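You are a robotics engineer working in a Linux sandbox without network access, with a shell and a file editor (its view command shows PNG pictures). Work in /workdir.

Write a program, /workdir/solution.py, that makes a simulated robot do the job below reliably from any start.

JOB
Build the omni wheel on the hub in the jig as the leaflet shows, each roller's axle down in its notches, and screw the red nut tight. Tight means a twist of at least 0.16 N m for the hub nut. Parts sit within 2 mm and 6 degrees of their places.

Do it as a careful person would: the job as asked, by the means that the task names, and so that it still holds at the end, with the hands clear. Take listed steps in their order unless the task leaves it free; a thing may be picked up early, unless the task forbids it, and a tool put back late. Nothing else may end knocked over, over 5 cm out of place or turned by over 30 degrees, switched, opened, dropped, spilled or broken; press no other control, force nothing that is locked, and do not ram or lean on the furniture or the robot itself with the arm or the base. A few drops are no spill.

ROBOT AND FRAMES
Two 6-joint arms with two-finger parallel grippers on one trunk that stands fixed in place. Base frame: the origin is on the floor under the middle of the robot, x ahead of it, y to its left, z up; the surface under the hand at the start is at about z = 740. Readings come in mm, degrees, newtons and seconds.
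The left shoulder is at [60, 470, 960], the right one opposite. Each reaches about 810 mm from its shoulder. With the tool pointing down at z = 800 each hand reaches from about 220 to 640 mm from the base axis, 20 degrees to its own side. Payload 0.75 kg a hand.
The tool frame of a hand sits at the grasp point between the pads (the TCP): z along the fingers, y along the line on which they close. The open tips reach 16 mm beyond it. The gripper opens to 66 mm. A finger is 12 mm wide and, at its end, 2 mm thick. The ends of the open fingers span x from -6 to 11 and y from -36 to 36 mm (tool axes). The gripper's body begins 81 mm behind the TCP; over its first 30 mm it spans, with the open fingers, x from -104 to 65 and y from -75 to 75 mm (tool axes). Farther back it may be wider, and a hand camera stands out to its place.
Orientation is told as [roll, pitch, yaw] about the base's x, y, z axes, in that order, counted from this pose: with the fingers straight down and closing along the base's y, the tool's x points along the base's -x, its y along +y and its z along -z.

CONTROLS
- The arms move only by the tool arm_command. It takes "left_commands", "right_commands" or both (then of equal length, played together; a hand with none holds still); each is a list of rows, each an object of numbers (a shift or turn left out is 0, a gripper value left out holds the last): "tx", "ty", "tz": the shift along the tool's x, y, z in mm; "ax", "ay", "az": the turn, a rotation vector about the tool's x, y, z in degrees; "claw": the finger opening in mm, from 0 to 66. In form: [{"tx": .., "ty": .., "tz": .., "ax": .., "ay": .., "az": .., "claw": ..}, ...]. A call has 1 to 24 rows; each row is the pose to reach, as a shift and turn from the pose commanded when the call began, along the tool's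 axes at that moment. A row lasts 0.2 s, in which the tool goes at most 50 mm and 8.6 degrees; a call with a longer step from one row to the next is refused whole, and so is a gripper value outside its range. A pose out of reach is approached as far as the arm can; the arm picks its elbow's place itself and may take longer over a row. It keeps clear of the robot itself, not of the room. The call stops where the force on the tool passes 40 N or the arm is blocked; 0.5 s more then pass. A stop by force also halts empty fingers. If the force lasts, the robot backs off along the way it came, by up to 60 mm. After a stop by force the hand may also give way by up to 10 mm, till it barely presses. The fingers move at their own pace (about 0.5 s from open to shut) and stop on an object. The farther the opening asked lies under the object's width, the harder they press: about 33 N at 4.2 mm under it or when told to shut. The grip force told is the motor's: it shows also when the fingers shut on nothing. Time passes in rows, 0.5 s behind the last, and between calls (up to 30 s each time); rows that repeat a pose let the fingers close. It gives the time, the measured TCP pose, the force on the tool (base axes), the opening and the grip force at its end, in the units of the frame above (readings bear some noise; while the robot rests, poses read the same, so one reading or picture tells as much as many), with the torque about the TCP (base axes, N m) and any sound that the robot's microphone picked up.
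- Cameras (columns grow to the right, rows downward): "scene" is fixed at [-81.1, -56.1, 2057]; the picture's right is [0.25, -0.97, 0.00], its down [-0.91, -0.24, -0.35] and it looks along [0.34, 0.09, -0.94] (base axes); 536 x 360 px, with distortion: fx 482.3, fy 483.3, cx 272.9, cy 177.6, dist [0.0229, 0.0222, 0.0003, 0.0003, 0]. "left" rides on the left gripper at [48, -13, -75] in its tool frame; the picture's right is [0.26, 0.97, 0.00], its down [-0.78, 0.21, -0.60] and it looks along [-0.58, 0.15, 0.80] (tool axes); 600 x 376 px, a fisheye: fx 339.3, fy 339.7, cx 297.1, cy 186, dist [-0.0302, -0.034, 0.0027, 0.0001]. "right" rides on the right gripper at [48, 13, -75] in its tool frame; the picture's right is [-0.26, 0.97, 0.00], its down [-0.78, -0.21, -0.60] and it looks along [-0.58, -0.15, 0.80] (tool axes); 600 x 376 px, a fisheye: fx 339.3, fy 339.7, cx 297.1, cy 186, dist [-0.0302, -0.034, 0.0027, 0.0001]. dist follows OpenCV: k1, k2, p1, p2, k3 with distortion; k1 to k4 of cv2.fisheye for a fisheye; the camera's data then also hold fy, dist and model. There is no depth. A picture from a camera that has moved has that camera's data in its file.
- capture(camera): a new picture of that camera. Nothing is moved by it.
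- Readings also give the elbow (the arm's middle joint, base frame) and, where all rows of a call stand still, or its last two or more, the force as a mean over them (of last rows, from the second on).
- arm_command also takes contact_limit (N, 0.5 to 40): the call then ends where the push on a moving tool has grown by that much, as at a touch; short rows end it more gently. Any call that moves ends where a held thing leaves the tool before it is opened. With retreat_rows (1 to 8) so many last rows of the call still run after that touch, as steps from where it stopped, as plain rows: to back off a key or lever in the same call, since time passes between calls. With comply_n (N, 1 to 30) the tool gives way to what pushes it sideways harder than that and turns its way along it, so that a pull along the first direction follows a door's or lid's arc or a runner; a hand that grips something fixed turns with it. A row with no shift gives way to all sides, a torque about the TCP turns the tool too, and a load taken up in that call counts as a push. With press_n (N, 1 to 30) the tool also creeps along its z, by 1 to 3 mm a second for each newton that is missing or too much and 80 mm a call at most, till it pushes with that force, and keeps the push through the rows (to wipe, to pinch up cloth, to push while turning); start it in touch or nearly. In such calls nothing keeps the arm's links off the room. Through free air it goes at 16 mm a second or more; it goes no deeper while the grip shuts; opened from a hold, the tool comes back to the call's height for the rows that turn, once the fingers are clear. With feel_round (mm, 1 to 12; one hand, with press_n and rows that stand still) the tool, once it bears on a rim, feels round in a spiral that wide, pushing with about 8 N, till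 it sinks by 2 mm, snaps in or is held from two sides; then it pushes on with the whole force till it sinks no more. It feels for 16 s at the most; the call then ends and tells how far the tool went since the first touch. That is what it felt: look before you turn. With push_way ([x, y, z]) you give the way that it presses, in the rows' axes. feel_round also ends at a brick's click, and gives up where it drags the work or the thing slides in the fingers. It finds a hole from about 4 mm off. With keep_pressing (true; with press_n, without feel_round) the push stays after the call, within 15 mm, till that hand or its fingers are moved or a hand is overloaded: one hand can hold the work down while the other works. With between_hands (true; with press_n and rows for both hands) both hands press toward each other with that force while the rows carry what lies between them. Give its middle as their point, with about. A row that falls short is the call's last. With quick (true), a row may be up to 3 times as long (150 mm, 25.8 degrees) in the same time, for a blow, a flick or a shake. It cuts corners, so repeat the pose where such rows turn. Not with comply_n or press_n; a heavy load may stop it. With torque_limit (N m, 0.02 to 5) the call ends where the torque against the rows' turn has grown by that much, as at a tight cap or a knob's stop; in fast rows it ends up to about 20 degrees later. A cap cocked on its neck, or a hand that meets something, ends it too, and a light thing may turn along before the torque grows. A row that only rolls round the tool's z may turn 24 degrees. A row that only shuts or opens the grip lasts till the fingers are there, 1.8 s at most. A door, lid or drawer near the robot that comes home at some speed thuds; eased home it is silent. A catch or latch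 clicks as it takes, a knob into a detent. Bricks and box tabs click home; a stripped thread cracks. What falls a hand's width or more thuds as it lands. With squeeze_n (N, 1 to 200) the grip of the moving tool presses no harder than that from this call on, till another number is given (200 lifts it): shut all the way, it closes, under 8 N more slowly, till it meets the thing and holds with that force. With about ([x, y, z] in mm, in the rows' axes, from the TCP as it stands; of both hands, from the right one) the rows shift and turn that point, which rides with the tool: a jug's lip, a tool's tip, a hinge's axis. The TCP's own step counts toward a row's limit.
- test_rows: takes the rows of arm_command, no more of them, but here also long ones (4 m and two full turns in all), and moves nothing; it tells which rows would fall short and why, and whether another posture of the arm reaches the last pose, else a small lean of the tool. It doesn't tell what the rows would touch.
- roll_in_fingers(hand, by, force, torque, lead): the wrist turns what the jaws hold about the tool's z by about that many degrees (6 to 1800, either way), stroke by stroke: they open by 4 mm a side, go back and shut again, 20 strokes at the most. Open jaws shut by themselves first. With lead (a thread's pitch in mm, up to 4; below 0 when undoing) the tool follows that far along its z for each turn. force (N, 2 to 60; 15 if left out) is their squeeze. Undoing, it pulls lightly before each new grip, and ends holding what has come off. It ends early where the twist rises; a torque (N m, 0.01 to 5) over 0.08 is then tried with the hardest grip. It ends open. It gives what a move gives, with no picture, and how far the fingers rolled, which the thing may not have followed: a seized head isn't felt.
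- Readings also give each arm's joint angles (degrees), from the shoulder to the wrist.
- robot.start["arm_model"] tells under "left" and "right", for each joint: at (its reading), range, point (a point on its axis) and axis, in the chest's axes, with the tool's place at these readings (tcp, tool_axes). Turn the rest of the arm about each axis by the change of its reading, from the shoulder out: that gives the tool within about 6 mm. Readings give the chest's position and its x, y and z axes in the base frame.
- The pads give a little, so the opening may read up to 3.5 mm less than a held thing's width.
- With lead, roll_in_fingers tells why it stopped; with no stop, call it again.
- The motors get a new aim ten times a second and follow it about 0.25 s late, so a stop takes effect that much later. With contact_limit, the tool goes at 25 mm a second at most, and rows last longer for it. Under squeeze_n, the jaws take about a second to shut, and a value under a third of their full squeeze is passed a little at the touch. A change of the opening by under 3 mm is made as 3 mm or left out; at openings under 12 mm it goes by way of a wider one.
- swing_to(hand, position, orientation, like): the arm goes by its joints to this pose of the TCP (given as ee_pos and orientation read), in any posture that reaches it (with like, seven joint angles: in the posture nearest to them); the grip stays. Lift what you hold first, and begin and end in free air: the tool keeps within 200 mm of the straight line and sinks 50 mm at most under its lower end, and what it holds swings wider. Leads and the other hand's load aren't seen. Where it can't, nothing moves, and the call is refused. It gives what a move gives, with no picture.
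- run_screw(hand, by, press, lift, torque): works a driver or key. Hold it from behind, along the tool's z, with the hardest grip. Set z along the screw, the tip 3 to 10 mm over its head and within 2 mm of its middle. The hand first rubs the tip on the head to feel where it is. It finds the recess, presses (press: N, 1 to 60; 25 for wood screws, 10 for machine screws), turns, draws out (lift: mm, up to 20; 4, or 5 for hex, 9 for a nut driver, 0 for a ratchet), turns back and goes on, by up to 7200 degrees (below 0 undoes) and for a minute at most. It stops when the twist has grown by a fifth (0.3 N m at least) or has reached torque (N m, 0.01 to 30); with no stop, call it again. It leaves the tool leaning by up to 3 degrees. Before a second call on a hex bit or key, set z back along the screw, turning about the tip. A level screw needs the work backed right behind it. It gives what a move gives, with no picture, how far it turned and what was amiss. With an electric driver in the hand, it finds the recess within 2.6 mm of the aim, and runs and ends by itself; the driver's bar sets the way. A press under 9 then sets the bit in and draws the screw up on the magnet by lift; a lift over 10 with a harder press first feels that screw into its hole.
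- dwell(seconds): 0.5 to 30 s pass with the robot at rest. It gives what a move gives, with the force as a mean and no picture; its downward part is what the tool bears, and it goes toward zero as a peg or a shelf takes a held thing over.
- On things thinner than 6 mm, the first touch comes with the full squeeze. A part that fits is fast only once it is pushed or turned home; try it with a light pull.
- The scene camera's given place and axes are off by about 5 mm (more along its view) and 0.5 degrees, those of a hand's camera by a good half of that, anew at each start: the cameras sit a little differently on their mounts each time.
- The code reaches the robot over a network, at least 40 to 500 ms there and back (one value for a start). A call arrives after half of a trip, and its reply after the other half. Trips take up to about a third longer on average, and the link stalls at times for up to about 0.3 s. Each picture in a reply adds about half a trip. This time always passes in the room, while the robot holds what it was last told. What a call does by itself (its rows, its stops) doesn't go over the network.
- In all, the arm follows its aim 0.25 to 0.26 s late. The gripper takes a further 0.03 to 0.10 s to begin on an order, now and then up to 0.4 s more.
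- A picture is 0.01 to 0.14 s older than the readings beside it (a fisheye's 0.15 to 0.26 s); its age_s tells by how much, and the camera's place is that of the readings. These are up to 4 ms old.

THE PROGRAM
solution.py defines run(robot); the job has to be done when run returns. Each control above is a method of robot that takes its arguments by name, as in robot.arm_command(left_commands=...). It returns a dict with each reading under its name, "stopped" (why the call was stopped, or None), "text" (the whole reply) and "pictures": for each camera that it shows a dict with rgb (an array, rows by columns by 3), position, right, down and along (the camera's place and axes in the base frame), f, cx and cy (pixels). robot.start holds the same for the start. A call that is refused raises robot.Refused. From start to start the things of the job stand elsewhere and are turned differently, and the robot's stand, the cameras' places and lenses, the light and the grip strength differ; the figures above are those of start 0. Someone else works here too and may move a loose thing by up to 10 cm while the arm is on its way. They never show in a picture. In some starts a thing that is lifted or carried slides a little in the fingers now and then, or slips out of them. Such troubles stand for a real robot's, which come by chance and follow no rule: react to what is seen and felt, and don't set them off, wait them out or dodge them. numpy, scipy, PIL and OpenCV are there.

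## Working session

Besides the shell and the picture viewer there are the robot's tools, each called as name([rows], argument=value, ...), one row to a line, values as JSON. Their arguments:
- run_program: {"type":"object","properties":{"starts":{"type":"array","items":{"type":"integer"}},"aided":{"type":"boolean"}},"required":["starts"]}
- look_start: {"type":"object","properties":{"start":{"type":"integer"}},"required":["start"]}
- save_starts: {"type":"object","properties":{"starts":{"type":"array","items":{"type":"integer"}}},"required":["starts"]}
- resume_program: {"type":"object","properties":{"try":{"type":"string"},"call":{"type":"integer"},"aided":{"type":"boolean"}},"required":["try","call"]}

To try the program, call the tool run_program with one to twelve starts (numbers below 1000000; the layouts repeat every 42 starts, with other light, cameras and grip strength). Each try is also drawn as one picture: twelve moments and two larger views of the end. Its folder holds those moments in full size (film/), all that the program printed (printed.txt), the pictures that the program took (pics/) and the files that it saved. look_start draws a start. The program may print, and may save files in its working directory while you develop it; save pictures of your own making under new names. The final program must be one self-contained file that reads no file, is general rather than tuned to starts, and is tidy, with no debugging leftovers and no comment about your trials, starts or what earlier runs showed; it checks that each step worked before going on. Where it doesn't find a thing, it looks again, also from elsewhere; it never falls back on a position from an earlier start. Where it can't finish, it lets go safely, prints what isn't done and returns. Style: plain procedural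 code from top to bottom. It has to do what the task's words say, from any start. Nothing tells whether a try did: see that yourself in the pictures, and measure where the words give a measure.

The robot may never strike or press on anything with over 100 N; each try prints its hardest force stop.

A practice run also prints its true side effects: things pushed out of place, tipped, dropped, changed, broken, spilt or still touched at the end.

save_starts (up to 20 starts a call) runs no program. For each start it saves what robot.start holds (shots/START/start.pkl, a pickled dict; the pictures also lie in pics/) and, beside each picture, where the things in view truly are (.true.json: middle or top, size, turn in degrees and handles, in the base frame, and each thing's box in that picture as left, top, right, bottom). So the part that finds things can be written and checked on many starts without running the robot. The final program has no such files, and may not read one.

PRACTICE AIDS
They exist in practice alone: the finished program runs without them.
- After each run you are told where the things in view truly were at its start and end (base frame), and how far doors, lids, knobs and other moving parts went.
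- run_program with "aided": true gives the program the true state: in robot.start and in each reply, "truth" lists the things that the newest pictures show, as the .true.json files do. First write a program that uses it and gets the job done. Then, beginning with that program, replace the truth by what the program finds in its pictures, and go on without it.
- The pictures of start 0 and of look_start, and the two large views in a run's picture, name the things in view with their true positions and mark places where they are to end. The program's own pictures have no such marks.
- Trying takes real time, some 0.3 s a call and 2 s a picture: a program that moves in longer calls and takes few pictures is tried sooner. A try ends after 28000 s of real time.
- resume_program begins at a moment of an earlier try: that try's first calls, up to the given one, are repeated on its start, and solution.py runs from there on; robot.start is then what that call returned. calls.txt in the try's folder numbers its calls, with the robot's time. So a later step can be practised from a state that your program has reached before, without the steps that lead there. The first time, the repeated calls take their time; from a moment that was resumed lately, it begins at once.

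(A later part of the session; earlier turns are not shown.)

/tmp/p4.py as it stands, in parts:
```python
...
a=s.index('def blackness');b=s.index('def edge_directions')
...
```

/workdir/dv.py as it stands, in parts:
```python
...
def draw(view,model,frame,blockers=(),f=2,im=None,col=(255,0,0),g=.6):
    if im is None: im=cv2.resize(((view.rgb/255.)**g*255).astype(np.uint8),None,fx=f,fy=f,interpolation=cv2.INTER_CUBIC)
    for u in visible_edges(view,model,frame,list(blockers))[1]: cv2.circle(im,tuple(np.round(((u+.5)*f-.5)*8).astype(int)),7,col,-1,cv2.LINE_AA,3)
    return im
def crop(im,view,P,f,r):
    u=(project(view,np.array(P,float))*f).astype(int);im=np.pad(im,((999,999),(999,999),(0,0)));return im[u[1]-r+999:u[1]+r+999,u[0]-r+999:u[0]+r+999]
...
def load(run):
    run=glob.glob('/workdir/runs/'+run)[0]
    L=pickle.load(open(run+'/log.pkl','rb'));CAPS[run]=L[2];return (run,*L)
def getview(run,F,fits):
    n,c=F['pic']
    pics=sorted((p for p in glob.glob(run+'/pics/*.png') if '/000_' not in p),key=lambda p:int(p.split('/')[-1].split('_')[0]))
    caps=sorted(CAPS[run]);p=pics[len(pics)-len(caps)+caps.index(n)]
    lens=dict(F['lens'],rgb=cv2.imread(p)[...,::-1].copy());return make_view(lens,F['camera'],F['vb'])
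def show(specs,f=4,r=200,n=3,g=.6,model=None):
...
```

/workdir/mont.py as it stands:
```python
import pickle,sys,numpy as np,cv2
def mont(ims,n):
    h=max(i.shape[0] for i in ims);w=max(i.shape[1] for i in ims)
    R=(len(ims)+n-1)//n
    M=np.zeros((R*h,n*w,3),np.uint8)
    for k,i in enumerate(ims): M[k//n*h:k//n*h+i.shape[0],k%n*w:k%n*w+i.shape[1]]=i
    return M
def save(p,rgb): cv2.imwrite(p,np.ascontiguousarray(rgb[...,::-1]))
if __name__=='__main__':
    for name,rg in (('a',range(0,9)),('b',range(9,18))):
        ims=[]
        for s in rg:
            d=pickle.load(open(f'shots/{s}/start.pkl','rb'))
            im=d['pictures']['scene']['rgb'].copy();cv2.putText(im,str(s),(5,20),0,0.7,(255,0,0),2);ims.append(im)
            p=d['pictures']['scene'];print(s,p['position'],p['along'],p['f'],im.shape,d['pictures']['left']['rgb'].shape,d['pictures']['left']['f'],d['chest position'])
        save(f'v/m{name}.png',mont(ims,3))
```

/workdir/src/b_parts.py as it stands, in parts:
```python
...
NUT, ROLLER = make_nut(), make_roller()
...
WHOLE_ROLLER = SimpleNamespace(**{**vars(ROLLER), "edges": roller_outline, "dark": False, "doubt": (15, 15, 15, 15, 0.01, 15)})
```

run_program(starts=[1010,1012,1017,1018,2017,93,92], aided=true)

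```text
start 1010: the program ran to its end; ended at 968 s after 669 calls; force stops 0; side effects: none; picture: runs/045_start1010/film.png
truly, at the start (base frame, mm): notched plate middle [381.0, -249.0, 747.0], turned -7.0 degrees; star plate middle [529.0, -341.0, 748.0], turned 82.0 degrees; rubber roller middle [356.0, -72.0, 752.0], turned 114.0 degrees; rubber roller middle [584.0, 38.0, 752.0], turned 126.0 degrees; rubber roller middle [388.0, 207.0, 752.0], turned 158.0 degrees; rubber roller middle [657.0, 196.0, 752.0], turned -140.0 degrees; rubber roller middle [562.0, -84.0, 752.0], turned -133.0 degrees; rubber roller middle [499.0, -105.0, 752.0], turned 149.0 degrees; rubber roller middle [489.0, -165.0, 752.0], turned 26.0 degrees; rubber roller middle [313.0, 94.0, 761.0], turned 65.0 degrees; hub nut middle [579.0, -200.0, 747.0], turned 79.0 degrees; wheel hub middle [440.0, -70.0, 782.0], turned -90.0 degrees; parts board middle [430.0, 105.0, 746.0], turned -90.0 degrees; leaflet middle [717.0, -107.0, 873.0], turned -90.0 degrees; red lead middle [393.0, -515.0, 743.0]; red plug middle [487.0, -491.0, 746.0], turned -90.0 degrees
truly, at the end (base frame, mm): notched plate middle [440.0, -70.0, 779.0], turned -1.0 degrees; star plate middle [440.0, -70.0, 795.0], turned 89.0 degrees; rubber roller middle [490.0, -70.0, 784.0], turned -180.0 degrees; rubber roller middle [475.0, -35.0, 784.0], turned 44.0 degrees; rubber roller middle [405.0, -33.0, 784.0], turned 134.0 degrees; rubber roller middle [475.0, -105.0, 784.0], turned 134.0 degrees; rubber roller middle [390.0, -68.0, 784.0], turned -1.0 degrees; rubber roller middle [440.0, -119.0, 784.0], turned 89.0 degrees; rubber roller middle [404.0, -104.0, 784.0], turned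 44.0 degrees; rubber roller middle [441.0, -20.0, 784.0], turned 89.0 degrees; hub nut middle [440.0, -70.0, 812.0], turned 177.0 degrees; black lead middle [389.0, -620.0, 743.0]; red lead middle [393.0, -515.0, 743.0]
ck 1 call 22 t 56
ck 2 call 65 t 109
ck 3 call 102 t 142
ck 4 call 172 t 249
ck 5 call 209 t 286
ck 6 call 247 t 329
ck 7 call 299 t 408
ck 8 call 335 t 442
ck 9 call 373 t 492
ck 10 call 441 t 591
ck 11 call 504 t 657
ck 12 call 667 t 956
ck 13 call 669 t 968

start 1012: the program ran to its end; ended at 926 s after 597 calls; force stops 0; side effects: none; picture: runs/045_start1012/film.png
truly, at the start (base frame, mm): notched plate middle [325.0, -338.0, 747.0], turned -77.0 degrees; star plate middle [480.0, -360.0, 748.0], turned 0.0 degrees; rubber roller middle [417.0, -17.0, 761.0], turned -78.0 degrees; rubber roller middle [339.0, -211.0, 752.0], turned -53.0 degrees; rubber roller middle [565.0, -257.0, 752.0], turned -76.0 degrees; rubber roller middle [281.0, -138.0, 752.0], turned 177.0 degrees; rubber roller middle [565.0, -139.0, 752.0], turned -16.0 degrees; rubber roller middle [482.0, 134.0, 752.0], turned -146.0 degrees; rubber roller middle [386.0, 132.0, 752.0], turned 83.0 degrees; rubber roller middle [579.0, -10.0, 752.0], turned -6.0 degrees; hub nut middle [340.0, -94.0, 747.0], turned -124.0 degrees; parts board middle [409.0, 24.0, 746.0], turned -90.0 degrees; wheel hub middle [440.0, -170.0, 782.0], turned -90.0 degrees; leaflet middle [732.0, -117.0, 873.0], turned -82.0 degrees; red plug middle [486.0, -591.0, 746.0], turned -90.0 degrees; red lead middle [393.0, -615.0, 743.0]
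truly, at the end (base frame, mm): notched plate middle [440.0, -170.0, 779.0], turned -88.0 degrees; star plate middle [440.0, -170.0, 795.0], turned 2.0 degrees; rubber roller middle [437.0, -120.0, 784.0], turned -88.0 degrees; rubber roller middle [474.0, -134.0, 784.0], turned -133.0 degrees; rubber roller middle [406.0, -206.0, 784.0], turned -133.0 degrees; rubber roller middle [476.0, -205.0, 784.0], turned 137.0 degrees; rubber roller middle [489.0, -169.0, 784.0], turned 2.0 degrees; rubber roller middle [403.0, -136.0, 784.0], turned 137.0 degrees; rubber roller middle [441.0, -220.0, 784.0], turned 92.0 degrees; rubber roller middle [390.0, -172.0, 784.0], turned -178.0 degrees; hub nut middle [440.0, -170.0, 812.0], turned -32.0 degrees; red lead middle [393.0, -615.0, 743.0]; black lead middle [388.0, -720.0, 743.0]
ck 1 call 22 t 56
ck 2 call 67 t 115
ck 3 call 104 t 156
ck 4 call 141 t 198
ck 5 call 178 t 251
ck 6 call 216 t 304
ck 7 call 256 t 364
ck 8 call 291 t 402
ck 9 call 360 t 517
ck 10 call 393 t 554
ck 11 call 439 t 610
ck 12 call 595 t 916
ck 13 call 597 t 926

start 1017: the program ran to its end; ended at 2083 s after 776 calls; force stops 0; side effects: none; picture: runs/045_start1017/film.png
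truly, at the start (base frame, mm): notched plate middle [376.0, -243.0, 747.0], turned -118.0 degrees; star plate middle [549.0, -228.0, 748.0], turned 18.0 degrees; rubber roller middle [378.0, -89.0, 752.0], turned 143.0 degrees; rubber roller middle [636.0, 29.0, 752.0], turned -84.0 degrees; rubber roller middle [466.0, 68.0, 752.0], turned 88.0 degrees; rubber roller middle [422.0, 267.0, 752.0], turned 147.0 degrees; rubber roller middle [445.0, -128.0, 752.0], turned -3.0 degrees; rubber roller middle [621.0, 3.0, 752.0], turned 24.0 degrees; rubber roller middle [641.0, 266.0, 752.0], turned 129.0 degrees; rubber roller middle [335.0, 131.0, 752.0], turned 56.0 degrees; hub nut middle [399.0, -5.0, 747.0], turned 151.0 degrees; wheel hub middle [490.0, -20.0, 782.0], turned -90.0 degrees; red lead middle [443.0, -465.0, 743.0]; red plug middle [536.0, -441.0, 746.0], turned -90.0 degrees; parts board middle [515.0, 144.0, 746.0], turned -91.0 degrees; red plug middle [536.0, -489.0, 746.0], turned -90.0 degrees
truly, at the end (base frame, mm): notched plate middle [490.0, -20.0, 779.0], turned 176.0 degrees; star plate middle [549.0, -228.0, 748.0], turned 18.0 degrees; rubber roller middle [486.0, -70.0, 784.0], turned 87.0 degrees; rubber roller middle [452.0, -53.0, 784.0], turned -139.0 degrees; rubber roller middle [457.0, 18.0, 784.0], turned -48.0 degrees; rubber roller middle [440.0, -16.0, 784.0], turned -4.0 degrees; rubber roller middle [523.0, -59.0, 784.0], turned -49.0 degrees; rubber roller middle [645.0, 5.0, 752.0], turned -13.0 degrees; rubber roller middle [493.0, 30.0, 784.0], turned 86.0 degrees; rubber roller middle [540.0, -23.0, 784.0], turned 176.0 degrees; hub nut middle [399.0, -5.0, 747.0], turned 151.0 degrees; leaflet middle [784.0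, -29.0, 873.0], turned -95.0 degrees; wheel hub middle [490.0, -20.0, 782.0], turned -92.0 degrees; parts board middle [515.0, 144.0, 746.0], turned -92.0 degrees; red plug middle [536.0, -441.0, 746.0], turned -90.0 degrees
ck 1 call 22 t 60
ck 2 call 97 t 270
ck 3 call 135 t 340
ck 4 call 198 t 456
ck 5 call 235 t 522
ck 6 call 300 t 658
ck 7 call 333 t 710
ck 8 call 372 t 784
ck 9 call 409 t 848
ck 10 call 520 t 1172
k]();checkpoint(k+1)
    ~~~~~~~~^^
  File "solution.py", line 1865, in <lambda>
    steps=[lambda:prepare(robot),mount_notched_plate]+[mount_roller]*8+[lambda:(mount_rollers(),mount_star_plate()),lambda:mount_nut(),clear_hands]
                                                                                ~~~~~~~~~~~~~^^
  File "solution.py", line 1730, in mount_rollers
    mount_roller()
    ~~~~~~~~~~~~^^
  File "solution.py", line 1714, in mount_roller
    bring(ROLLER, empty, seat_roller)
    ~~~~~^^^^^^^^^^^^^^^^^^^^^^^^^^^^
  File "solution.py", line 1554, in bring
    raise Trouble("the %s would not go into place" % model.name)
<run_path>.Trouble: the roller would not go into place

start 1018: the program ran to its end; ended at 853 s after 626 calls; force stops 0; side effects: none; picture: runs/045_start1018/film.png
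truly, at the start (base frame, mm): notched plate middle [503.0, -153.0, 747.0], turned 147.0 degrees; star plate middle [357.0, 114.0, 748.0], turned 3.0 degrees; rubber roller middle [533.0, 419.0, 752.0], turned 165.0 degrees; rubber roller middle [615.0, 417.0, 752.0], turned 93.0 degrees; rubber roller middle [481.0, 14.0, 752.0], turned 4.0 degrees; rubber roller middle [458.0, 421.0, 752.0], turned -93.0 degrees; rubber roller middle [468.0, 370.0, 761.0], turned -19.0 degrees; rubber roller middle [361.0, 353.0, 752.0], turned -156.0 degrees; rubber roller middle [442.0, 214.0, 752.0], turned -6.0 degrees; rubber roller middle [570.0, 115.0, 752.0], turned 61.0 degrees; hub nut middle [578.0, 171.0, 747.0], turned -141.0 degrees; parts board middle [512.0, 313.0, 746.0], turned -92.0 degrees; wheel hub middle [490.0, 130.0, 782.0], turned -90.0 degrees; red lead middle [443.0, -315.0, 743.0]; red plug middle [536.0, -291.0, 746.0], turned -90.0 degrees; red plug middle [536.0, -339.0, 746.0], turned -90.0 degrees
truly, at the end (base frame, mm): notched plate middle [490.0, 130.0, 779.0], turned 177.0 degrees; star plate middle [490.0, 130.0, 795.0], turned -2.0 degrees; rubber roller middle [456.0, 167.0, 784.0], turned 133.0 degrees; rubber roller middle [487.0, 80.0, 784.0], turned 87.0 degrees; rubber roller middle [453.0, 97.0, 784.0], turned 42.0 degrees; rubber roller middle [523.0, 93.0, 784.0], turned 132.0 degrees; rubber roller middle [492.0, 180.0, 784.0], turned -92.0 degrees; rubber roller middle [440.0, 133.0, 784.0], turned 178.0 degrees; rubber roller middle [526.0, 164.0, 784.0], turned 42.0 degrees; rubber roller middle [540.0, 129.0, 784.0], turned -3.0 degrees; hub nut middle [490.0, 130.0, 812.0], turned -77.0 degrees; black lead middle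 [438.0, -420.0, 743.0]
ck 1 call 22 t 53
ck 2 call 93 t 154
ck 3 call 134 t 195
ck 4 call 175 t 239
ck 5 call 211 t 279
ck 6 call 250 t 323
ck 7 call 286 t 361
ck 8 call 320 t 398
ck 9 call 370 t 446
ck 10 call 418 t 493
ck 11 call 458 t 537
ck 12 call 624 t 843
ck 13 call 626 t 852

start 2017: the program ran to its end; ended at 1231 s after 784 calls; force stops 0; side effects: none; picture: runs/045_start2017/film.png
truly, at the start (base frame, mm): notched plate middle [520.0, -298.0, 747.0], turned 67.0 degrees; star plate middle [545.0, -137.0, 748.0], turned -95.0 degrees; rubber roller middle [389.0, 49.0, 752.0], turned 115.0 degrees; rubber roller middle [661.0, 235.0, 752.0], turned 163.0 degrees; rubber roller middle [412.0, 179.0, 761.0], turned -17.0 degrees; rubber roller middle [399.0, -34.0, 752.0], turned -108.0 degrees; rubber roller middle [312.0, 94.0, 752.0], turned -74.0 degrees; rubber roller middle [460.0, 263.0, 752.0], turned 123.0 degrees; rubber roller middle [402.0, 267.0, 752.0], turned -142.0 degrees; rubber roller middle [537.0, 65.0, 752.0], turned 5.0 degrees; hub nut middle [382.0, -245.0, 747.0], turned 71.0 degrees; parts board middle [480.0, 155.0, 746.0], turned -90.0 degrees; wheel hub middle [490.0, -20.0, 782.0], turned -90.0 degrees
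truly, at the end (base frame, mm): notched plate middle [490.0, -20.0, 779.0], turned 90.0 degrees; star plate middle [490.0, -20.0, 795.0], turned -90.0 degrees; rubber roller middle [525.0, -55.0, 784.0], turned 135.0 degrees; rubber roller middle [490.0, -70.0, 784.0], turned 90.0 degrees; rubber roller middle [525.0, 15.0, 784.0], turned 45.0 degrees; rubber roller middle [455.0, -55.0, 784.0], turned 45.0 degrees; rubber roller middle [455.0, 16.0, 784.0], turned -45.0 degrees; rubber roller middle [440.0, -19.0, 784.0], turned 0.0 degrees; rubber roller middle [490.0, 30.0, 784.0], turned -90.0 degrees; rubber roller middle [539.0, -21.0, 784.0], turned 0.0 degrees; hub nut middle [490.0, -20.0, 812.0], turned 57.0 degrees; black lead middle [439.0, -570.0, 743.0]
ck 1 call 22 t 56
ck 2 call 66 t 116
ck 3 call 107 t 175
ck 4 call 143 t 218
ck 5 call 213 t 306
ck 6 call 252 t 364
ck 7 call 287 t 415
ck 8 call 325 t 473
ck 9 call 387 t 566
ck 10 call 432 t 624
ck 11 call 500 t 716
ck 12 call 782 t 1221
ck 13 call 784 t 1231

start 93: the program ran to its end; ended at 1335 s after 965 calls; force stops 0; side effects: none; picture: runs/045_start93/film.png
truly, at the start (base frame, mm): notched plate middle [376.0, -243.0, 747.0], turned -118.0 degrees; star plate middle [549.0, -228.0, 748.0], turned 18.0 degrees; rubber roller middle [378.0, -89.0, 752.0], turned 143.0 degrees; rubber roller middle [636.0, 29.0, 752.0], turned -84.0 degrees; rubber roller middle [466.0, 68.0, 752.0], turned 88.0 degrees; rubber roller middle [422.0, 267.0, 752.0], turned 147.0 degrees; rubber roller middle [445.0, -128.0, 752.0], turned -3.0 degrees; rubber roller middle [621.0, 3.0, 752.0], turned 24.0 degrees; rubber roller middle [641.0, 266.0, 752.0], turned 129.0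 degrees; rubber roller middle [335.0, 131.0, 752.0], turned 56.0 degrees; hub nut middle [399.0, -5.0, 747.0], turned 151.0 degrees; wheel hub middle [490.0, -20.0, 782.0], turned -90.0 degrees; parts board middle [515.0, 144.0, 746.0], turned -91.0 degrees; red lead middle [443.0, -465.0, 743.0]
truly, at the end (base frame, mm): notched plate middle [490.0, -20.0, 779.0], turned 179.0 degrees; star plate middle [490.0, -20.0, 795.0], turned -1.0 degrees; rubber roller middle [540.0, -21.0, 784.0], turned -1.0 degrees; rubber roller middle [488.0, -70.0, 784.0], turned 89.0 degrees; rubber roller middle [454.0, -55.0, 784.0], turned 44.0 degrees; rubber roller middle [490.0, 30.0, 784.0], turned 89.0 degrees; rubber roller middle [524.0, -57.0, 784.0], turned -46.0 degrees; rubber roller middle [525.0, 15.0, 784.0], turned 44.0 degrees; rubber roller middle [456.0, 16.0, 784.0], turned -46.0 degrees; rubber roller middle [440.0, -19.0, 784.0], turned 179.0 degrees; hub nut middle [490.0, -20.0, 812.0], turned -105.0 degrees; black lead middle [438.0, -570.0, 743.0]; red lead middle [443.0, -465.0, 743.0]
ck 1 call 22 t 51
ck 2 call 111 t 187
ck 3 call 155 t 259
ck 4 call 192 t 302
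ck 5 call 258 t 396
ck 6 call 434 t 557
ck 7 call 477 t 614
ck 8 call 516 t 660
ck 9 call 553 t 701
ck 10 call 588 t 746
ck 11 call 633 t 806
ck 12 call 963 t 1327
ck 13 call 965 t 1335

start 92: the program ran to its end; ended at 1162 s after 771 calls; force stops 0; side effects: none; picture: runs/045_start92/film.png
truly, at the start (base frame, mm): notched plate middle [287.0, -245.0, 747.0], turned 32.0 degrees; star plate middle [489.0, -96.0, 748.0], turned -155.0 degrees; rubber roller middle [366.0, 195.0, 761.0], turned 24.0 degrees; rubber roller middle [530.0, 160.0, 752.0], turned 175.0 degrees; rubber roller middle [461.0, 244.0, 761.0], turned -73.0 degrees; rubber roller middle [362.0, 364.0, 752.0], turned 84.0 degrees; rubber roller middle [297.0, 102.0, 752.0], turned 143.0 degrees; rubber roller middle [209.0, 95.0, 752.0], turned 153.0 degrees; rubber roller middle [543.0, 219.0, 752.0], turned 6.0 degrees; rubber roller middle [448.0, 361.0, 752.0], turned 54.0 degrees; hub nut middle [467.0, 110.0, 747.0], turned -173.0 degrees; wheel hub middle [390.0, 80.0, 782.0], turned -90.0 degrees; parts board middle [364.0, 239.0, 746.0], turned -88.0 degrees; red plug middle [437.0, -341.0, 746.0], turned -90.0 degrees; leaflet middle [689.0, 153.0, 873.0], turned -88.0 degrees; red lead middle [343.0, -365.0, 743.0]
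truly, at the end (base frame, mm): notched plate middle [390.0, 80.0, 779.0], turned 178.0 degrees; star plate middle [390.0, 80.0, 795.0], turned -2.0 degrees; rubber roller middle [340.0, 83.0, 784.0], turned -2.0 degrees; rubber roller middle [426.0, 114.0, 784.0], turned -137.0 degrees; rubber roller middle [387.0, 31.0, 784.0], turned -92.0 degrees; rubber roller middle [423.0, 43.0, 784.0], turned -47.0 degrees; rubber roller middle [357.0, 117.0, 784.0], turned 133.0 degrees; rubber roller middle [353.0, 47.0, 784.0], turned 42.0 degrees; rubber roller middle [391.0, 130.0, 784.0], turned 88.0 degrees; rubber roller middle [440.0, 78.0, 784.0], turned -3.0 degrees; hub nut middle [390.0, 80.0, 812.0], turned -89.0 degrees; black lead middle [338.0, -470.0, 743.0]; black plug middle [437.0, -494.0, 746.0], turned -90.0 degrees; red lead middle [343.0, -365.0, 743.0]; black plug middle [437.0, -446.0, 746.0], turned -90.0 degrees; red plug middle [437.0, -389.0, 746.0], turned -90.0 degrees
ck 1 call 22 t 54
ck 2 call 67 t 119
ck 3 call 110 t 178
ck 4 call 161 t 248
ck 5 call 198 t 292
ck 6 call 250 t 348
ck 7 call 284 t 385
ck 8 call 319 t 423
ck 9 call 373 t 499
ck 10 call 441 t 604
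ck 11 call 539 t 747
ck 12 call 769 t 1153
ck 13 call 771 t 1162
```

```bash
cd /workdir && python3 rep.py '045*' | cut -c1-1500; grep -n "plan_move\|take \|examine\|set_claw\|put_down\|fetch\|===\|!!" runs/045_start1017/log.txt | awk -F: '$1>0' | cut -d: -f2- | awk '$1<100 || $1>405' | cut -c1-170 | head -120
```

```text
045_start1010 |1 22:fetch_from |2 |3 121:put_down |4 |5 |6 259:!!the held thing left the tool [] 260:take-F |7 |8 |9 391:put_down |10 486:plate_is_down-F 486:press_plat |11 |12 |13 strokes 10
045_start1012 |1 22:fetch_from |2 |3 |4 |5 |6 |7 |8 310:put_down |9 |10 |11 |12 |13 strokes 9
045_start1017 |1 22:fetch_from 43:take-F 50:take-F |2 |3 150:put_down |4 |5 251:put_down |6 |7 |8 |9 415:examine-F 418:examine-F 421:examine-F 425:examine-F 428:examine-F 433:seek_on_wh 433:?-F 435:seek_on_wh 435:sweep_tabl 469:put_down |10 533:seek_on_wh 533:?-F 533:check-F 533:inspect_rollers-F 535:examine-F 542:seek_on_wh 542:?-F 544:seek_on_wh 544:sweep_tabl 569:take-F 571:examine-F 573:seek_on_wh 573:?-F 575:seek_on_wh 582:take-F 588:take-F 592:take-F 596:take-F 603:examine-F 623:take-F 629:examine-F 631:seek_on_wh 634:take-F 637:examine-F 639:seek_on_wh 642:take-F 647:examine-F 649:sweep_tabl 669:examine-F 673:sweep_tabl 702:take-F 708:examine-F 710:seek_on_wh 713:take-F 718:sweep_tabl 748:!!None [] 751:!!None [] 754:take-F 758:sweep_tabl strokes 0
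045_start1018 |1 22:fetch_from 39:put_down |2 |3 |4 |5 |6 |7 |8 |9 |10 |11 |12 |13 strokes 10
045_start2017 |1 22:fetch_from |2 |3 |4 |5 |6 |7 |8 340:put_down |9 |10 481:plate_is_down-F 481:press_plat |11 |12 |13 strokes 21
045_start92 |1 22:fetch_from |2 |3 125:take-F |4 |5 |6 |7 |8 321:examine-F |9 394:put_down |10 484:seat_plate-F 484:put_down |11 553:!!the held thing left the tool [] 554:hover-F 554:start_nut-F 556:examine-F 558:seek_on_wh 558:?-F 560:seek_on_wh |12 |13 strokes 11
045_start93 |1 22:fetch_from 37:put_down 59:put_down |2 116:examine-F |3 |4 207:put_down |5 296:short6.5 316:short10.8 336:short9.8 356:short9.0 358:seat_roller-F 358:put_down 403:short6.9 |6 |7 |8 |9 |10 |11 |12 |13 strokes 25
  22    60 === checkpoint 1
  22    60 fetch_from_behind_hub
  22    60  examine roller[638.  20. 752.] 50
  25    69  take roller[624.  -4. 752.] plan(right 20.4 w31 None)
  41   120   set_claw right 0 -> None
  42   122   set_claw right 49.5 -> None
  43   124  examine roller[619. -18. 752.] 50
  45   126  take roller[638.  23. 752.] plan(left 12.5 w28 None)
  50   148  examine roller[638.  23. 752.] 50
  52   154  examine notched plate[ 372. -256.  740.] 80
  57   202 plan_move notched plate[ 377. -249.  740.] [.] -> plan(right 1.2 w34 <[491.2 -27.1 771.8] y0.7 t0.0>)
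  61   211 take notched plate[ 377. -249.  740.] plan(right 1.2 w34 <[491.2 -27.1 771.8] y0.7 t0.0>)
  73   234  set_claw right 0 -> None
  94   265   set_claw right 52.6 -> None
  97   270 === checkpoint 2
  97   270  examine roller[642. 258. 752.] 50
 407   846   set_claw right 41.8 -> None
 409   848 === checkpoint 9
 409   848 plan_move roller[649.  -7. 752.] [.] -> plan(left inf w24 <[541.2 -26.5 783.3] y0.7 t0.0>)
 412   861 plan_move roller[649.  -7. 752.] [.] -> plan(left inf w24 <[541.2 -26.5 783.3] y0.7 t0.0>)
 413   861  examine roller[ 626. -440.  752.] 75
 415   874  examine roller[642. 308. 752.] 75
 418   889  examine roller[ 670. -436.  752.] 75
 421   905 plan_move roller[649.  -7. 752.] [.] -> plan(left inf w24 <[541.2 -26.5 783.3] y0.7 t0.0>)
 423   917  examine roller[ 626. -440.  752.] 75
 425   925  examine roller[642. 308. 752.] 75
 453  1028 plan_move roller[527.  10. 783.] [.] -> plan(left 12.2 w28 None)
 453  1028 take roller[527.  10. 783.] plan(left 12.2 w28 None)
 467  1068  set_claw left 0 -> None
 469  1070 put_down left <[358. -82. 752.] y0.0 t0.0>
 478  1087   set_claw left 43.6 -> None
 479  1089  examine roller[358. -83. 752.] 50
 481  1092 plan_move roller[356. -80. 752.] [.] -> plan(right 2.2 w24 <[541.2 -26.5 783.3] y0.7 t0.0>)
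 481  1092 take roller[356. -80. 752.] plan(right 2.2 w24 <[541.2 -26.5 783.3] y0.7 t0.0>)
 494  1128  set_claw right 0 -> None
 518  1170   set_claw right 41.8 -> None
 520  1172 === checkpoint 10
 533  1203  examine roller[270.   0. 752.] 50
 562  1308 plan_move roller[478.  12. 805.] [.] -> plan(left 2.2 w24 <[526.1   8.7 783.3] y45.7 t0.0>)
 562  1308 take roller[478.  12. 805.] plan(left 2.2 w24 <[526.1   8.7 783.3] y45.7 t0.0>)
 569  1332  examine roller[475.  21. 805.] 50
 575  1352 plan_move roller[506. -44. 806.] [.] -> plan(right 5.1 w28 None)
 575  1352 take roller[506. -44. 806.] plan(right 5.1 w28 None)
 582  1387  examine roller[514. -61. 806.] 50
 584  1393 plan_move roller[520. -37. 806.] [.] -> plan(right 5.1 w31 None)
 584  1393 take roller[520. -37. 806.] plan(right 5.1 w31 None)
 588  1411  examine roller[526. -31. 806.] 50
 590  1418 plan_move roller[530. -37. 806.] [.] -> plan(right 3.0 w24 None)
 590  1418 take roller[530. -37. 806.] plan(right 3.0 w24 None)
 592  1430  examine roller[530. -37. 806.] 50
 594  1438 plan_move roller[530. -35. 806.] [.] -> plan(right 3.4 w24 None)
 594  1438 take roller[530. -35. 806.] plan(right 3.4 w24 None)
 596  1451  examine roller[640.  16. 752.] 50
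 601  1470 plan_move roller[648.   0. 752.] [.] -> plan(left inf w24 <[526.1   8.7 783.3] y45.7 t0.0>)
 601  1470  examine roller[406. -32. 752.] 50
 606  1492  examine roller[530. -35. 806.] 75
 609  1503 plan_move roller[525. -33. 806.] [.] -> plan(right 4.7 w31 None)
 609  1503 take roller[525. -33. 806.] plan(right 4.7 w31 None)
 621  1534  set_claw right 0 -> None
 622  1536  set_claw right 49.5 -> None
 626  1547  examine roller[527. -32. 806.] 75
 631  1563 plan_move roller[541. -26. 784.] [.] -> plan(right 10.8 w24 None)
 631  1563 take roller[541. -26. 784.] plan(right 10.8 w24 None)
 634  1585  examine roller[541. -26. 784.] 50
 639  1600 plan_move roller[539. -28. 787.] [.] -> plan(right 15.6 w28 None)
 639  1600 take roller[539. -28. 787.] plan(right 15.6 w28 None)
 645  1630  examine roller[ 668. -434.  752.] 75
 665  1695  examine roller[672. -16. 752.] 50
 667  1701 plan_move roller[650.  -7. 752.] [.] -> plan(left inf w24 <[526.1   8.7 783.3] y45.7 t0.0>)
 667  1701  examine roller[420.  22. 752.] 50
 689  1778  examine roller[624.   8. 752.] 50
 694  1797 plan_move roller[647.  -1. 752.] [.] -> plan(left inf w24 <[526.1   8.7 783.3] y45.7 t0.0>)
 694  1797  examine roller[438. -58. 752.] 50
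 696  1808 plan_move roller[447. -44. 752.] [.] -> plan(left inf w24 <[526.1   8.7 783.3] y45.7 t0.0>)
 699  1832 plan_move roller[447. -44. 752.] [.] -> plan(right 15.6 w28 None)
 699  1832 take roller[447. -44. 752.] plan(right 15.6 w28 None)
 705  1864  examine roller[447. -44. 752.] 75
 710  1880 plan_move roller[539. -29. 788.] [.] -> plan(right 15.0 w24 None)
 710  1880 take roller[539. -29. 788.] plan(right 15.0 w24 None)
 734  1967  examine roller[624.  10. 752.] 50
 739  1985 plan_move roller[640.   3. 752.] [.] -> plan(left 32.1 w24 None)
 739  1985 take roller[640.   3. 752.] plan(left 32.1 w24 None)
 748  2008   !! arm_command None []
 751  2012   !! arm_command None []
 753  2015  set_claw left 42.5 -> None
 774  2076  examine roller[672. -14. 752.] 50
 776  2082 plan_move roller[652.  -5. 752.] [.] -> plan(left inf w24 <[526.1   8.7 783.3] y45.7 t0.0>)
```

```bash
cd /workdir && awk '$1>=22 && $1<=54' runs/045_start1017/log.txt | grep -v nudge | cut -c1-200; python3 - <<'EOF'
from dv import *
run,f,m,t=load('045_start1017')
for n in sorted(t):
    if 22<=n<=56 and t[n]: print(n,[(x['centre'],x['yaw']) for x in t[n] if 'roller' in x['name'] and x['centre'][0]>600 and abs(x['centre'][1])<100])
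for x in m:
    if x[0] in(41,42): print(x[3]['right_gripper_width'])
EOF
```

```text
  22    60 === checkpoint 1
  22    60 fetch_from_behind_hub
  22    60  examine roller[638.  20. 752.] 50
  24    69   travel left <[610.3  47.1 804.5] y153.1 t35.0> err [-2.6  1.1 -2.8] [ 0.3  0.7 -0.1] j [-35.  71.  37. -12.  40.   3.] True
  25    69   fit roller #25 48 0.75 d [ 0.3  3.3 -0.6] own [ 3.2 -0.7 -0.6] rot [-0.9 -0.   0.9]
  25    69   fit roller #25 52 0.74 d [ 0.4  3.2 -0.7] own [ 3.2 -0.4 -0.7] rot [-3.1 -0.   9.2]
  25    69   fit roller #25 50 0.78 d [-8.4  5.4  7.3] own [6.4 7.5 7.5] rot [-1.  -0.3  1.1]
  25    69   fit roller #25 49 0.77 d [ 0.7 -0.5 -0.6] own [-0.6 -0.7 -0.7] rot [-0.7 -0.   0.6]
  25    69   fit roller #25 28 0.44 d [-1.8  0.2 -1. ] own [ 0.1  1.8 -1. ] rot [ 0.8  0.  -3.3]
  25    69   fit roller #25 34 0.55 d [-1.4  4.4 -3.3] own [ 2.4 -3.9 -3.3] rot [ 3.1 -0.1 -4. ]
  25    69   fit roller #25 31 0.50 d [-1.4  1.1 -2.5] own [ 1.2 -1.2 -2.6] rot [-0.5  0.2 -1. ]
  25    69   fit roller #25 31 0.48 d [-0.8  3.6 -1.1] own [-1.5 -3.4 -1.2] rot [ 1.3  0.  11.5]
  25    69   fit roller #25 27 0.42 d [-8.4  7.5  6.9] own [ 3.5 10.6  7.1] rot [-0.1  0.   3.9]
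  25    69   fit roller #25 48 0.75 d [ 0.6 -0.4 -0.6] own [-0.5 -0.6 -0.6] rot [-0.9 -0.   1. ]
  25    69   fit roller #25 28 0.44 d [-2.7  0.8 -0.5] own [ 0.6  2.8 -0.5] rot [ 1.3 -0.  -3.8]
  25    69   fit roller #25 26 0.42 d [-9.8  6.3  4.8] own [ 8.9 -7.5  4.7] rot [ 0.6 -0.  -4. ]
  25    69   fit roller #25 23 0.37 d [-0.6  0.3 -3.3] own [ 0.5 -0.3 -3.3] rot [ 1.2  0.1 -4.8]
  25    69   fit roller #25 33 0.52 d [-0.4  3.2 -1.3] own [-1.6 -2.8 -1.4] rot [ 0.9  0.  11.9]
  25    69   fit roller #25 57 0.98 d [ 2.1  2.4 -0.3] own [ 2.9  1.3 -0.3] rot [0.1 0.  1.1]
  25    69  -> True
  25    69  take roller[624.  -4. 752.] plan(right 20.4 w31 None)
  27    87   travel left <[ 180.6  578.5 1010.5] y-134.0 t1.4> err [1.4 0.6 1.4] [ 0.  -0.1 -0.1] j [ 45. -25. 120.  -0.  85.   0.] True
  29    96   travel right <[597.2 -27.  786.2] y-139.0 t50.0> err [-3.7 -0.1 -4.6] [-0.7  0.7 -0.2] j [40. 69. 52. 11. 10. -8.] True
  30    96   fit roller #30 32 0.50 d [ -5.2 -16.1   2.7] own [-11.5 -12.4   2.7] rot [ 0.3 -0.  -4.1]
  30    96   fit roller #30 45 0.56 d [ -5.9 -15.7   2.9] own [-12.  -11.7   2.9] rot [ 2.1 -0.  -0.9]
  30    96   fit roller #30 29 0.47 d [-13.4  -5.2   3.8] own [-14.4  -0.1   3.8] rot [-1.4  0.  -0.4]
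  30    96   fit roller #30 35 0.55 d [-6.1 -0.6  2.4] own [-5.9  1.6  2.3] rot [-0.4  0.   3.3]
  30    96   fit roller #30 31 0.50 d [ 5.1  7.4 -1.7] own [ 6.4  6.3 -1.8] rot [-0.6  0.   1.7]
  30    96   fit roller #30 23 0.36 d [-14.1  -4.9   6.9] own [ 0.4 14.9  6.7] rot [-2.4 -0.   2.1]
  30    96   fit roller #30 22 0.34 d [ 4.7  4.8 -1.1] own [ 2.8 -6.2 -1.1] rot [-2.  -0.   0.4]
  30    96   fit roller #30 28 0.44 d [-1.5  2.6 -0.1] own [ 2.8 -1.1 -0.1] rot [ 2.2 -0.  -0.9]
  30    96   fit roller #30 29 0.47 d [-13.4  -5.2   3.8] own [-14.4  -0.1   3.8] rot [-1.4  0.  -0.4]
  30    96   fit roller #30 35 0.55 d [-6.1 -0.6  2.4] own [-5.9  1.6  2.3] rot [-0.4  0.   3.3]
  30    96   fit roller #30 31 0.50 d [ 5.1  7.4 -1.7] own [ 6.4  6.3 -1.8] rot [-0.6  0.   1.7]
  30    96   fit roller #30 23 0.36 d [-14.1  -4.9   6.9] own [ 0.4 14.9  6.7] rot [-2.4 -0.   2.1]
  30    96   fit roller #30 22 0.34 d [ 4.7  4.8 -1.1] own [ 2.8 -6.2 -1.1] rot [-2.  -0.   0.4]
  30    96   fit roller #30 28 0.44 d [-1.5  2.6 -0.1] own [ 2.8 -1.1 -0.1] rot [ 2.2 -0.  -0.9]
  31   100   travel right <[595.5 -37.1 782.4] y-139.8 t50.0> err [-1.5  0.3 -0.5] [-0.   0.2  0.1] j [ 39.  68.  55.  16.   8. -12.] True
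  32   100   fit roller #32 41 0.66 d [-9.2 -4.9  4.3] own [-10.4  -0.7   4.3] rot [-1.5  0.  -5.3]
  32   100   fit roller #32 51 0.71 d [ 9.5 17.4  1.3] own [ 2.9 18.8  5.6] rot [-1.9 -0.  -2.4]
  32   100   fit roller #32 45 0.73 d [-11.3 -10.3   5.5] own [-14.1  -6.2   5.3] rot [0.3 0.  4.2]
  32   100   fit roller #32 27 0.44 d [1.5 1.1 0.1] own [1.4 1.1 0.1] rot [-1.4 -0.   2.4]
  32   100   fit roller #32 25 0.40 d [0.7 4.1 0.8] own [0.6 4.  0.9] rot [-0.4  0.3 -3.2]
  32   100   fit roller #32 27 0.42 d [-12.6 -10.8   6.2] own [-3.3 16.1  6.6] rot [-1.5  0.4 -4.1]
  32   100   fit roller #32 28 0.44 d [ 5.6  0.8 -1.5] own [-2.1 -5.2 -1.7] rot [-1.3  0.  -3.7]
  32   100   fit roller #32 22 0.34 d [1.  4.  0.3] own [ 1.9 -3.6  0.2] rot [0.6 0.  6.3]
  32   100   fit roller #32 45 0.73 d [-11.3 -10.3   5.5] own [-14.1  -6.2   5.3] rot [0.3 0.  4.2]
  32   100   fit roller #32 27 0.44 d [1.5 1.1 0.1] own [1.4 1.1 0.1] rot [-1.4 -0.   2.4]
  32   100   fit roller #32 25 0.40 d [0.7 4.1 0.8] own [0.6 4.  0.9] rot [-0.4  0.3 -3.2]
  32   100   fit roller #32 27 0.42 d [-12.6 -10.8   6.2] own [-3.3 16.1  6.6] rot [-1.5  0.4 -4.1]
  32   100   fit roller #32 28 0.44 d [ 5.6  0.8 -1.5] own [-2.1 -5.2 -1.7] rot [-1.3  0.  -3.7]
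  32   100   fit roller #32 22 0.34 d [1.  4.  0.3] own [ 1.9 -3.6  0.2] rot [0.6 0.  6.3]
  33   105   travel right <[603.2 -33.  782.6] y-139.4 t49.6> err [-1.1 -3.2 -4.8] [-0.5  0.4 -0.2] j [39. 70. 51. -0. 10.  3.] True
  34   105   fit roller #34 31 0.50 d [ 38.8  22.9 -24.1] own [ 44.7   6.2 -23.9] rot [ -1.1   0.  -13.1]
  34   105   fit roller #34 51 0.67 d [-7.1 -3.9  1.3] own [-8.1 -0.8  1.2] rot [0.2 0.  6.1]
  34   105   fit roller #34 26 0.42 d [4.  4.3 0.7] own [5.2 2.6 0.8] rot [ 1.5 -0.  -2.1]
  34   105   fit roller #34 32 0.50 d [5.7 5.9 1.5] own [7.9 2.2 1.5] rot [ 3.  -0.1 -1.3]
  34   105   fit roller #34 22 0.34 d [ 9.5  7.4 -1.5] own [ 6.4 10.2 -1.2] rot [-1.5 -0.5  4.2]
  34   105   fit roller #34 22 0.34 d [3.6 3.9 0.2] own [ 1.5 -5.1 -0. ] rot [-0.2  0.4 -1.1]
  34   105   fit roller #34 22 0.34 d [4.3 4.4 1.8] own [ 0.6 -6.2  1.5] rot [-0.7  0.5 -3. ]
  34   105   fit roller #34 21 0.33 d [ 3.7  6.2 -0.1] own [ 2.3 -6.9 -0.4] rot [ 0.7 -0.   3.6]
  34   105   fit roller #34 26 0.42 d [-0.7  1.2  3.4] own [-0.2  1.2  3.4] rot [2.4 0.  2.5]
  34   105   fit roller #34 30 0.47 d [5.7 5.9 1.5] own [7.9 2.2 1.5] rot [ 3.2 -0.1 -1.2]
  34   105   fit roller #34 18 0.28 d [ 9.9  7.5 -1.7] own [ 8.5  9.2 -1.4] rot [-1.   0.  -4.3]
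  34   105   fit roller #34 22 0.34 d [3.6 3.9 0.2] own [ 1.5 -5.1 -0. ] rot [-0.2  0.4 -1.1]
  34   105   fit roller #34 24 0.38 d [4.3 4.3 1.8] own [ 0.6 -6.1  1.5] rot [-0.9  0.5 -2.9]
  34   105   fit roller #34 22 0.34 d [ 4.1  6.4 -0.4] own [ 2.3 -7.2 -0.7] rot [-0.6  0.   4. ]
  37   112   glide right [620.5 -16.5 750.7] [ 0.5  0.6 -0.6] 8 -> 7.6
  40   116   glide right [620.5 -16.5 750.7] [ 0.5  0.6 -0.6] 0.3 -> 0.5
  41   120   set_claw right 0 -> None
  42   122   set_claw right 49.5 -> None
  43   124   move_straight right [-16.3 -16.5  19. ] -> True
  43   124  -> False
  43   124  examine roller[619. -18. 752.] 50
  44   126   travel right <[591.7 -44.7 804.5] y-153.1 t35.0> err [-2.1  0.2 -4.1] [-0.3  0.5  0.1] j [37. 69. 41. 11. 36.  3.] True
  45   126   fit roller #45 56 0.89 d [29.5 11.  -0.2] own [-27.9 -14.5   0.3] rot [-1.7  0.  -4.7]
  45   126  -> True
  45   126  take roller[638.  23. 752.] plan(left 12.5 w28 None)
  47   140   travel right <[ 180.6 -595.6 1006.1] y136.9 t3.5> err [ 2.5 -1.   1.4] [ 0.1 -0.1  0.1] j [-45. -24. 119.   0.  85.   0.] True
  49   148   travel left <[615.   45.8 789.2] y139.4 t44.9> err [-3.2  0.5 -2.6] [ 0.5  0.6 -0.1] j [-34.  69.  48. -23.  21.  26.] True
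  50   148   fit roller #50 24 0.38 d [-0.  14.  -1.8] own [-14.    1.9  -0.7] rot [  0.1  -0.  -18.4]
  50   148   fit roller #50 43 0.60 d [  1.5 -13.6   2.5] own [ 0.6 13.4  3.6] rot [ -0.8 -12.1  -6.9]
  50   148   fit roller #50 25 0.39 d [-10.    6.2   5.9] own [ -3.9 -10.5   6.9] rot [ 0.6  0.7 -0.2]
  50   148   fit roller #50 22 0.34 d [ 0.9  0.1 -0.4] own [-0.4  0.8 -0.4] rot [-1.3 -0.  -1.1]
  50   148   fit roller #50 21 0.34 d [ 4.5 -1.6 -2.1] own [ 2.9  3.6 -2.5] rot [0.4 0.  2.7]
  50   148   fit roller #50 22 0.35 d [-5.7  4.8  0.1] own [-6.4  3.6  0.3] rot [-1.7 -0.  -0.7]
  50   148   fit roller #50 15 0.24 d [-3.8  2.6  2.8] own [-4.3  1.3  3. ] rot [ 5.6 -0.  -4.3]
  50   148   fit roller #50 32 0.50 d [ 1.3 -4.5  0.6] own [-0.2 -4.7  0.9] rot [ 1.5  0.  13.3]
  50   148   fit roller #50 24 0.38 d [-9.8  6.1  5.8] own [ -3.8 -10.3   6.7] rot [ 0.7  0.7 -0. ]
  50   148   fit roller #50 24 0.38 d [ 1.4 -0.1 -0.4] own [-0.4  1.3 -0.4] rot [-1.3 -0.  -3.2]
  50   148   fit roller #50 25 0.40 d [ 4.1 -1.3 -1.9] own [ 2.4  3.3 -2.3] rot [0.6 0.  3.7]
  50   148   fit roller #50 22 0.35 d [-6.5  4.1  0.8] own [-6.5  4.1  1. ] rot [-0.1 -0.  -0.8]
  50   148   fit roller #50 17 0.27 d [-1.7  1.2  0.7] own [-2.   0.6  0.8] rot [1.3 0.  1.3]
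  50   148   fit roller #50 29 0.45 d [ 1.7 -4.7  0.3] own [ 0.1 -5.   0.6] rot [ 0.8  0.  13.6]
  50   148  -> False
  50   148  examine roller[638.  23. 752.] 50
  51   154   travel left <[604.7  42.7 804.5] y150.0 t35.0> err [-0.1  1.  -2.3] [ 0.3  0.4 -0.1] j [-38.  70.  38.   5.  38. -10.] True
  52   154   fit roller #52 56 0.90 d [-1.7 11.9 -1.5] own [-11.9   2.5  -0.6] rot [-0.4 -0.4  1.8]
  52   154  -> True
  52   154 locate notched plate
  52   154  examine notched plate[ 372. -256.  740.] 80
  54   193   travel left <[ 180.6  578.5 1009.8] y-134.0 t1.4> err [0.  1.4 1.7] [0.2 0.1 0. ] j [ 45. -25. 120.   0.  85.   0.] True
22 [([636.0, 29.0, 752.0], -84.0), ([621.0, 3.0, 752.0], 24.0)]
25 [([636.0, 29.0, 752.0], -84.0), ([621.0, 3.0, 752.0], 24.0)]
30 [([636.0, 29.0, 752.0], -84.0), ([621.0, 3.0, 752.0], 24.0)]
32 [([636.0, 29.0, 752.0], -84.0), ([621.0, 3.0, 752.0], 24.0)]
34 [([636.0, 29.0, 752.0], -84.0), ([621.0, 3.0, 752.0], 24.0)]
45 [([635.0, 41.0, 752.0], -70.0), ([645.0, 5.0, 752.0], -13.0)]
50 [([635.0, 41.0, 752.0], -70.0), ([645.0, 5.0, 752.0], -13.0)]
52 [([635.0, 41.0, 752.0], -70.0), ([645.0, 5.0, 752.0], -13.0)]
0.0
49.2
```

```bash
cd /workdir && python3 - <<'EOF'
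from dv import *
run,f,m,t=load('045_start1017')
ks=sorted({F['pic'][0] for F in f if 22<F['pic'][0]<54})
print(ks)
show([('045_start1017',k) for k in ks],f=3,r=170,n=4)
EOF
```

```text
[25, 30, 32, 34, 45, 50, 52]
```

View /workdir/v/a.png

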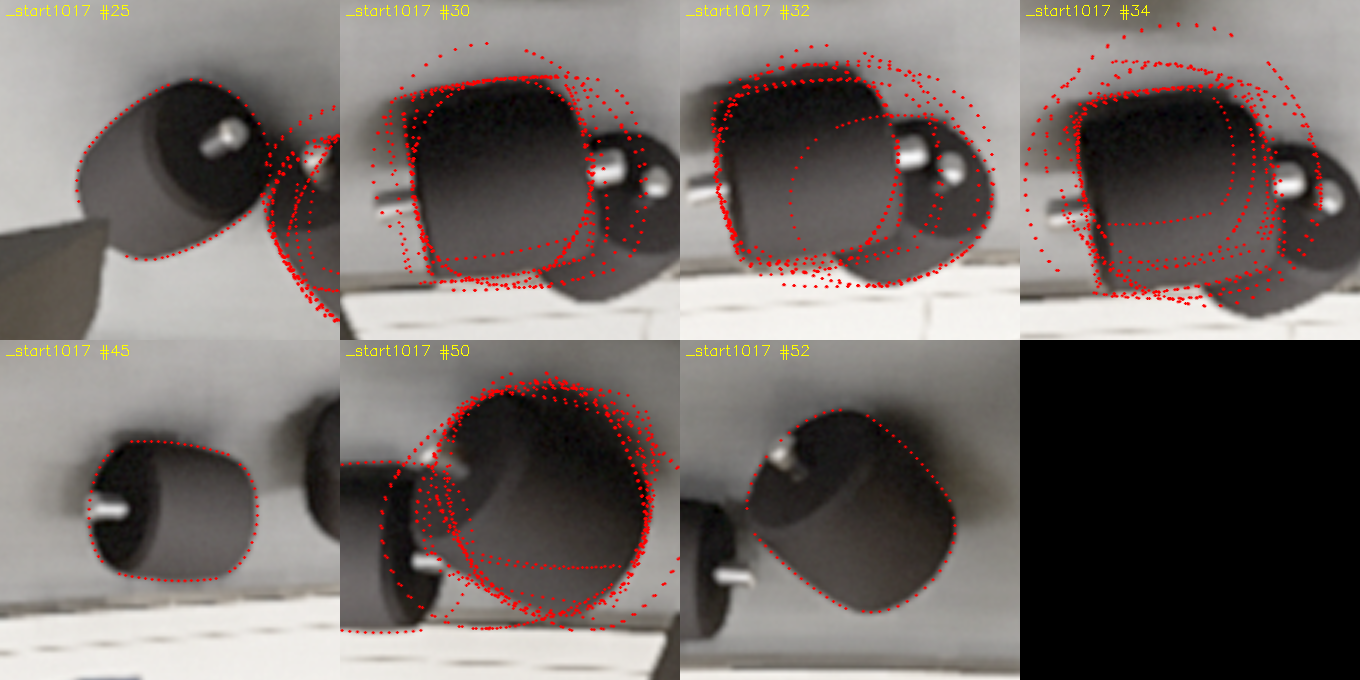

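```bash
cd /workdir && cat > e62.py <<'EOF'
from dv import *
run,f,m,t=load('045_start1017')
ims=[]
for k in (30,32,34):
    Fs=[F for F in f if F['pic'][0]==k]
    v=getview(run,Fs[0],f)
    for F,M in ((Fs[0],ROLLER),(Fs[1],WHOLE_ROLLER)):
        ims.append(crop(draw(v,M,F['pose'],F['blockers'],4,g=.5),v,Fs[1]['pose'][:3,3] if k!=32 else Fs[0]['pose'][:3,3],4,220).copy())
    print(v.camera[:3,3],F['guess'][:3,3])
save('v/a.png',mont(ims[::2]+ims[1::2],3))
EOF
python3 e62.py
```

```text
[517.14 -72.38 797.27] [624.1  -3.6 752. ]
[516.65 -81.16 796.17] [619.18 -17.02 752.  ]
[523.79 -78.94 793.19] [627.49 -13.95 752.  ]
```

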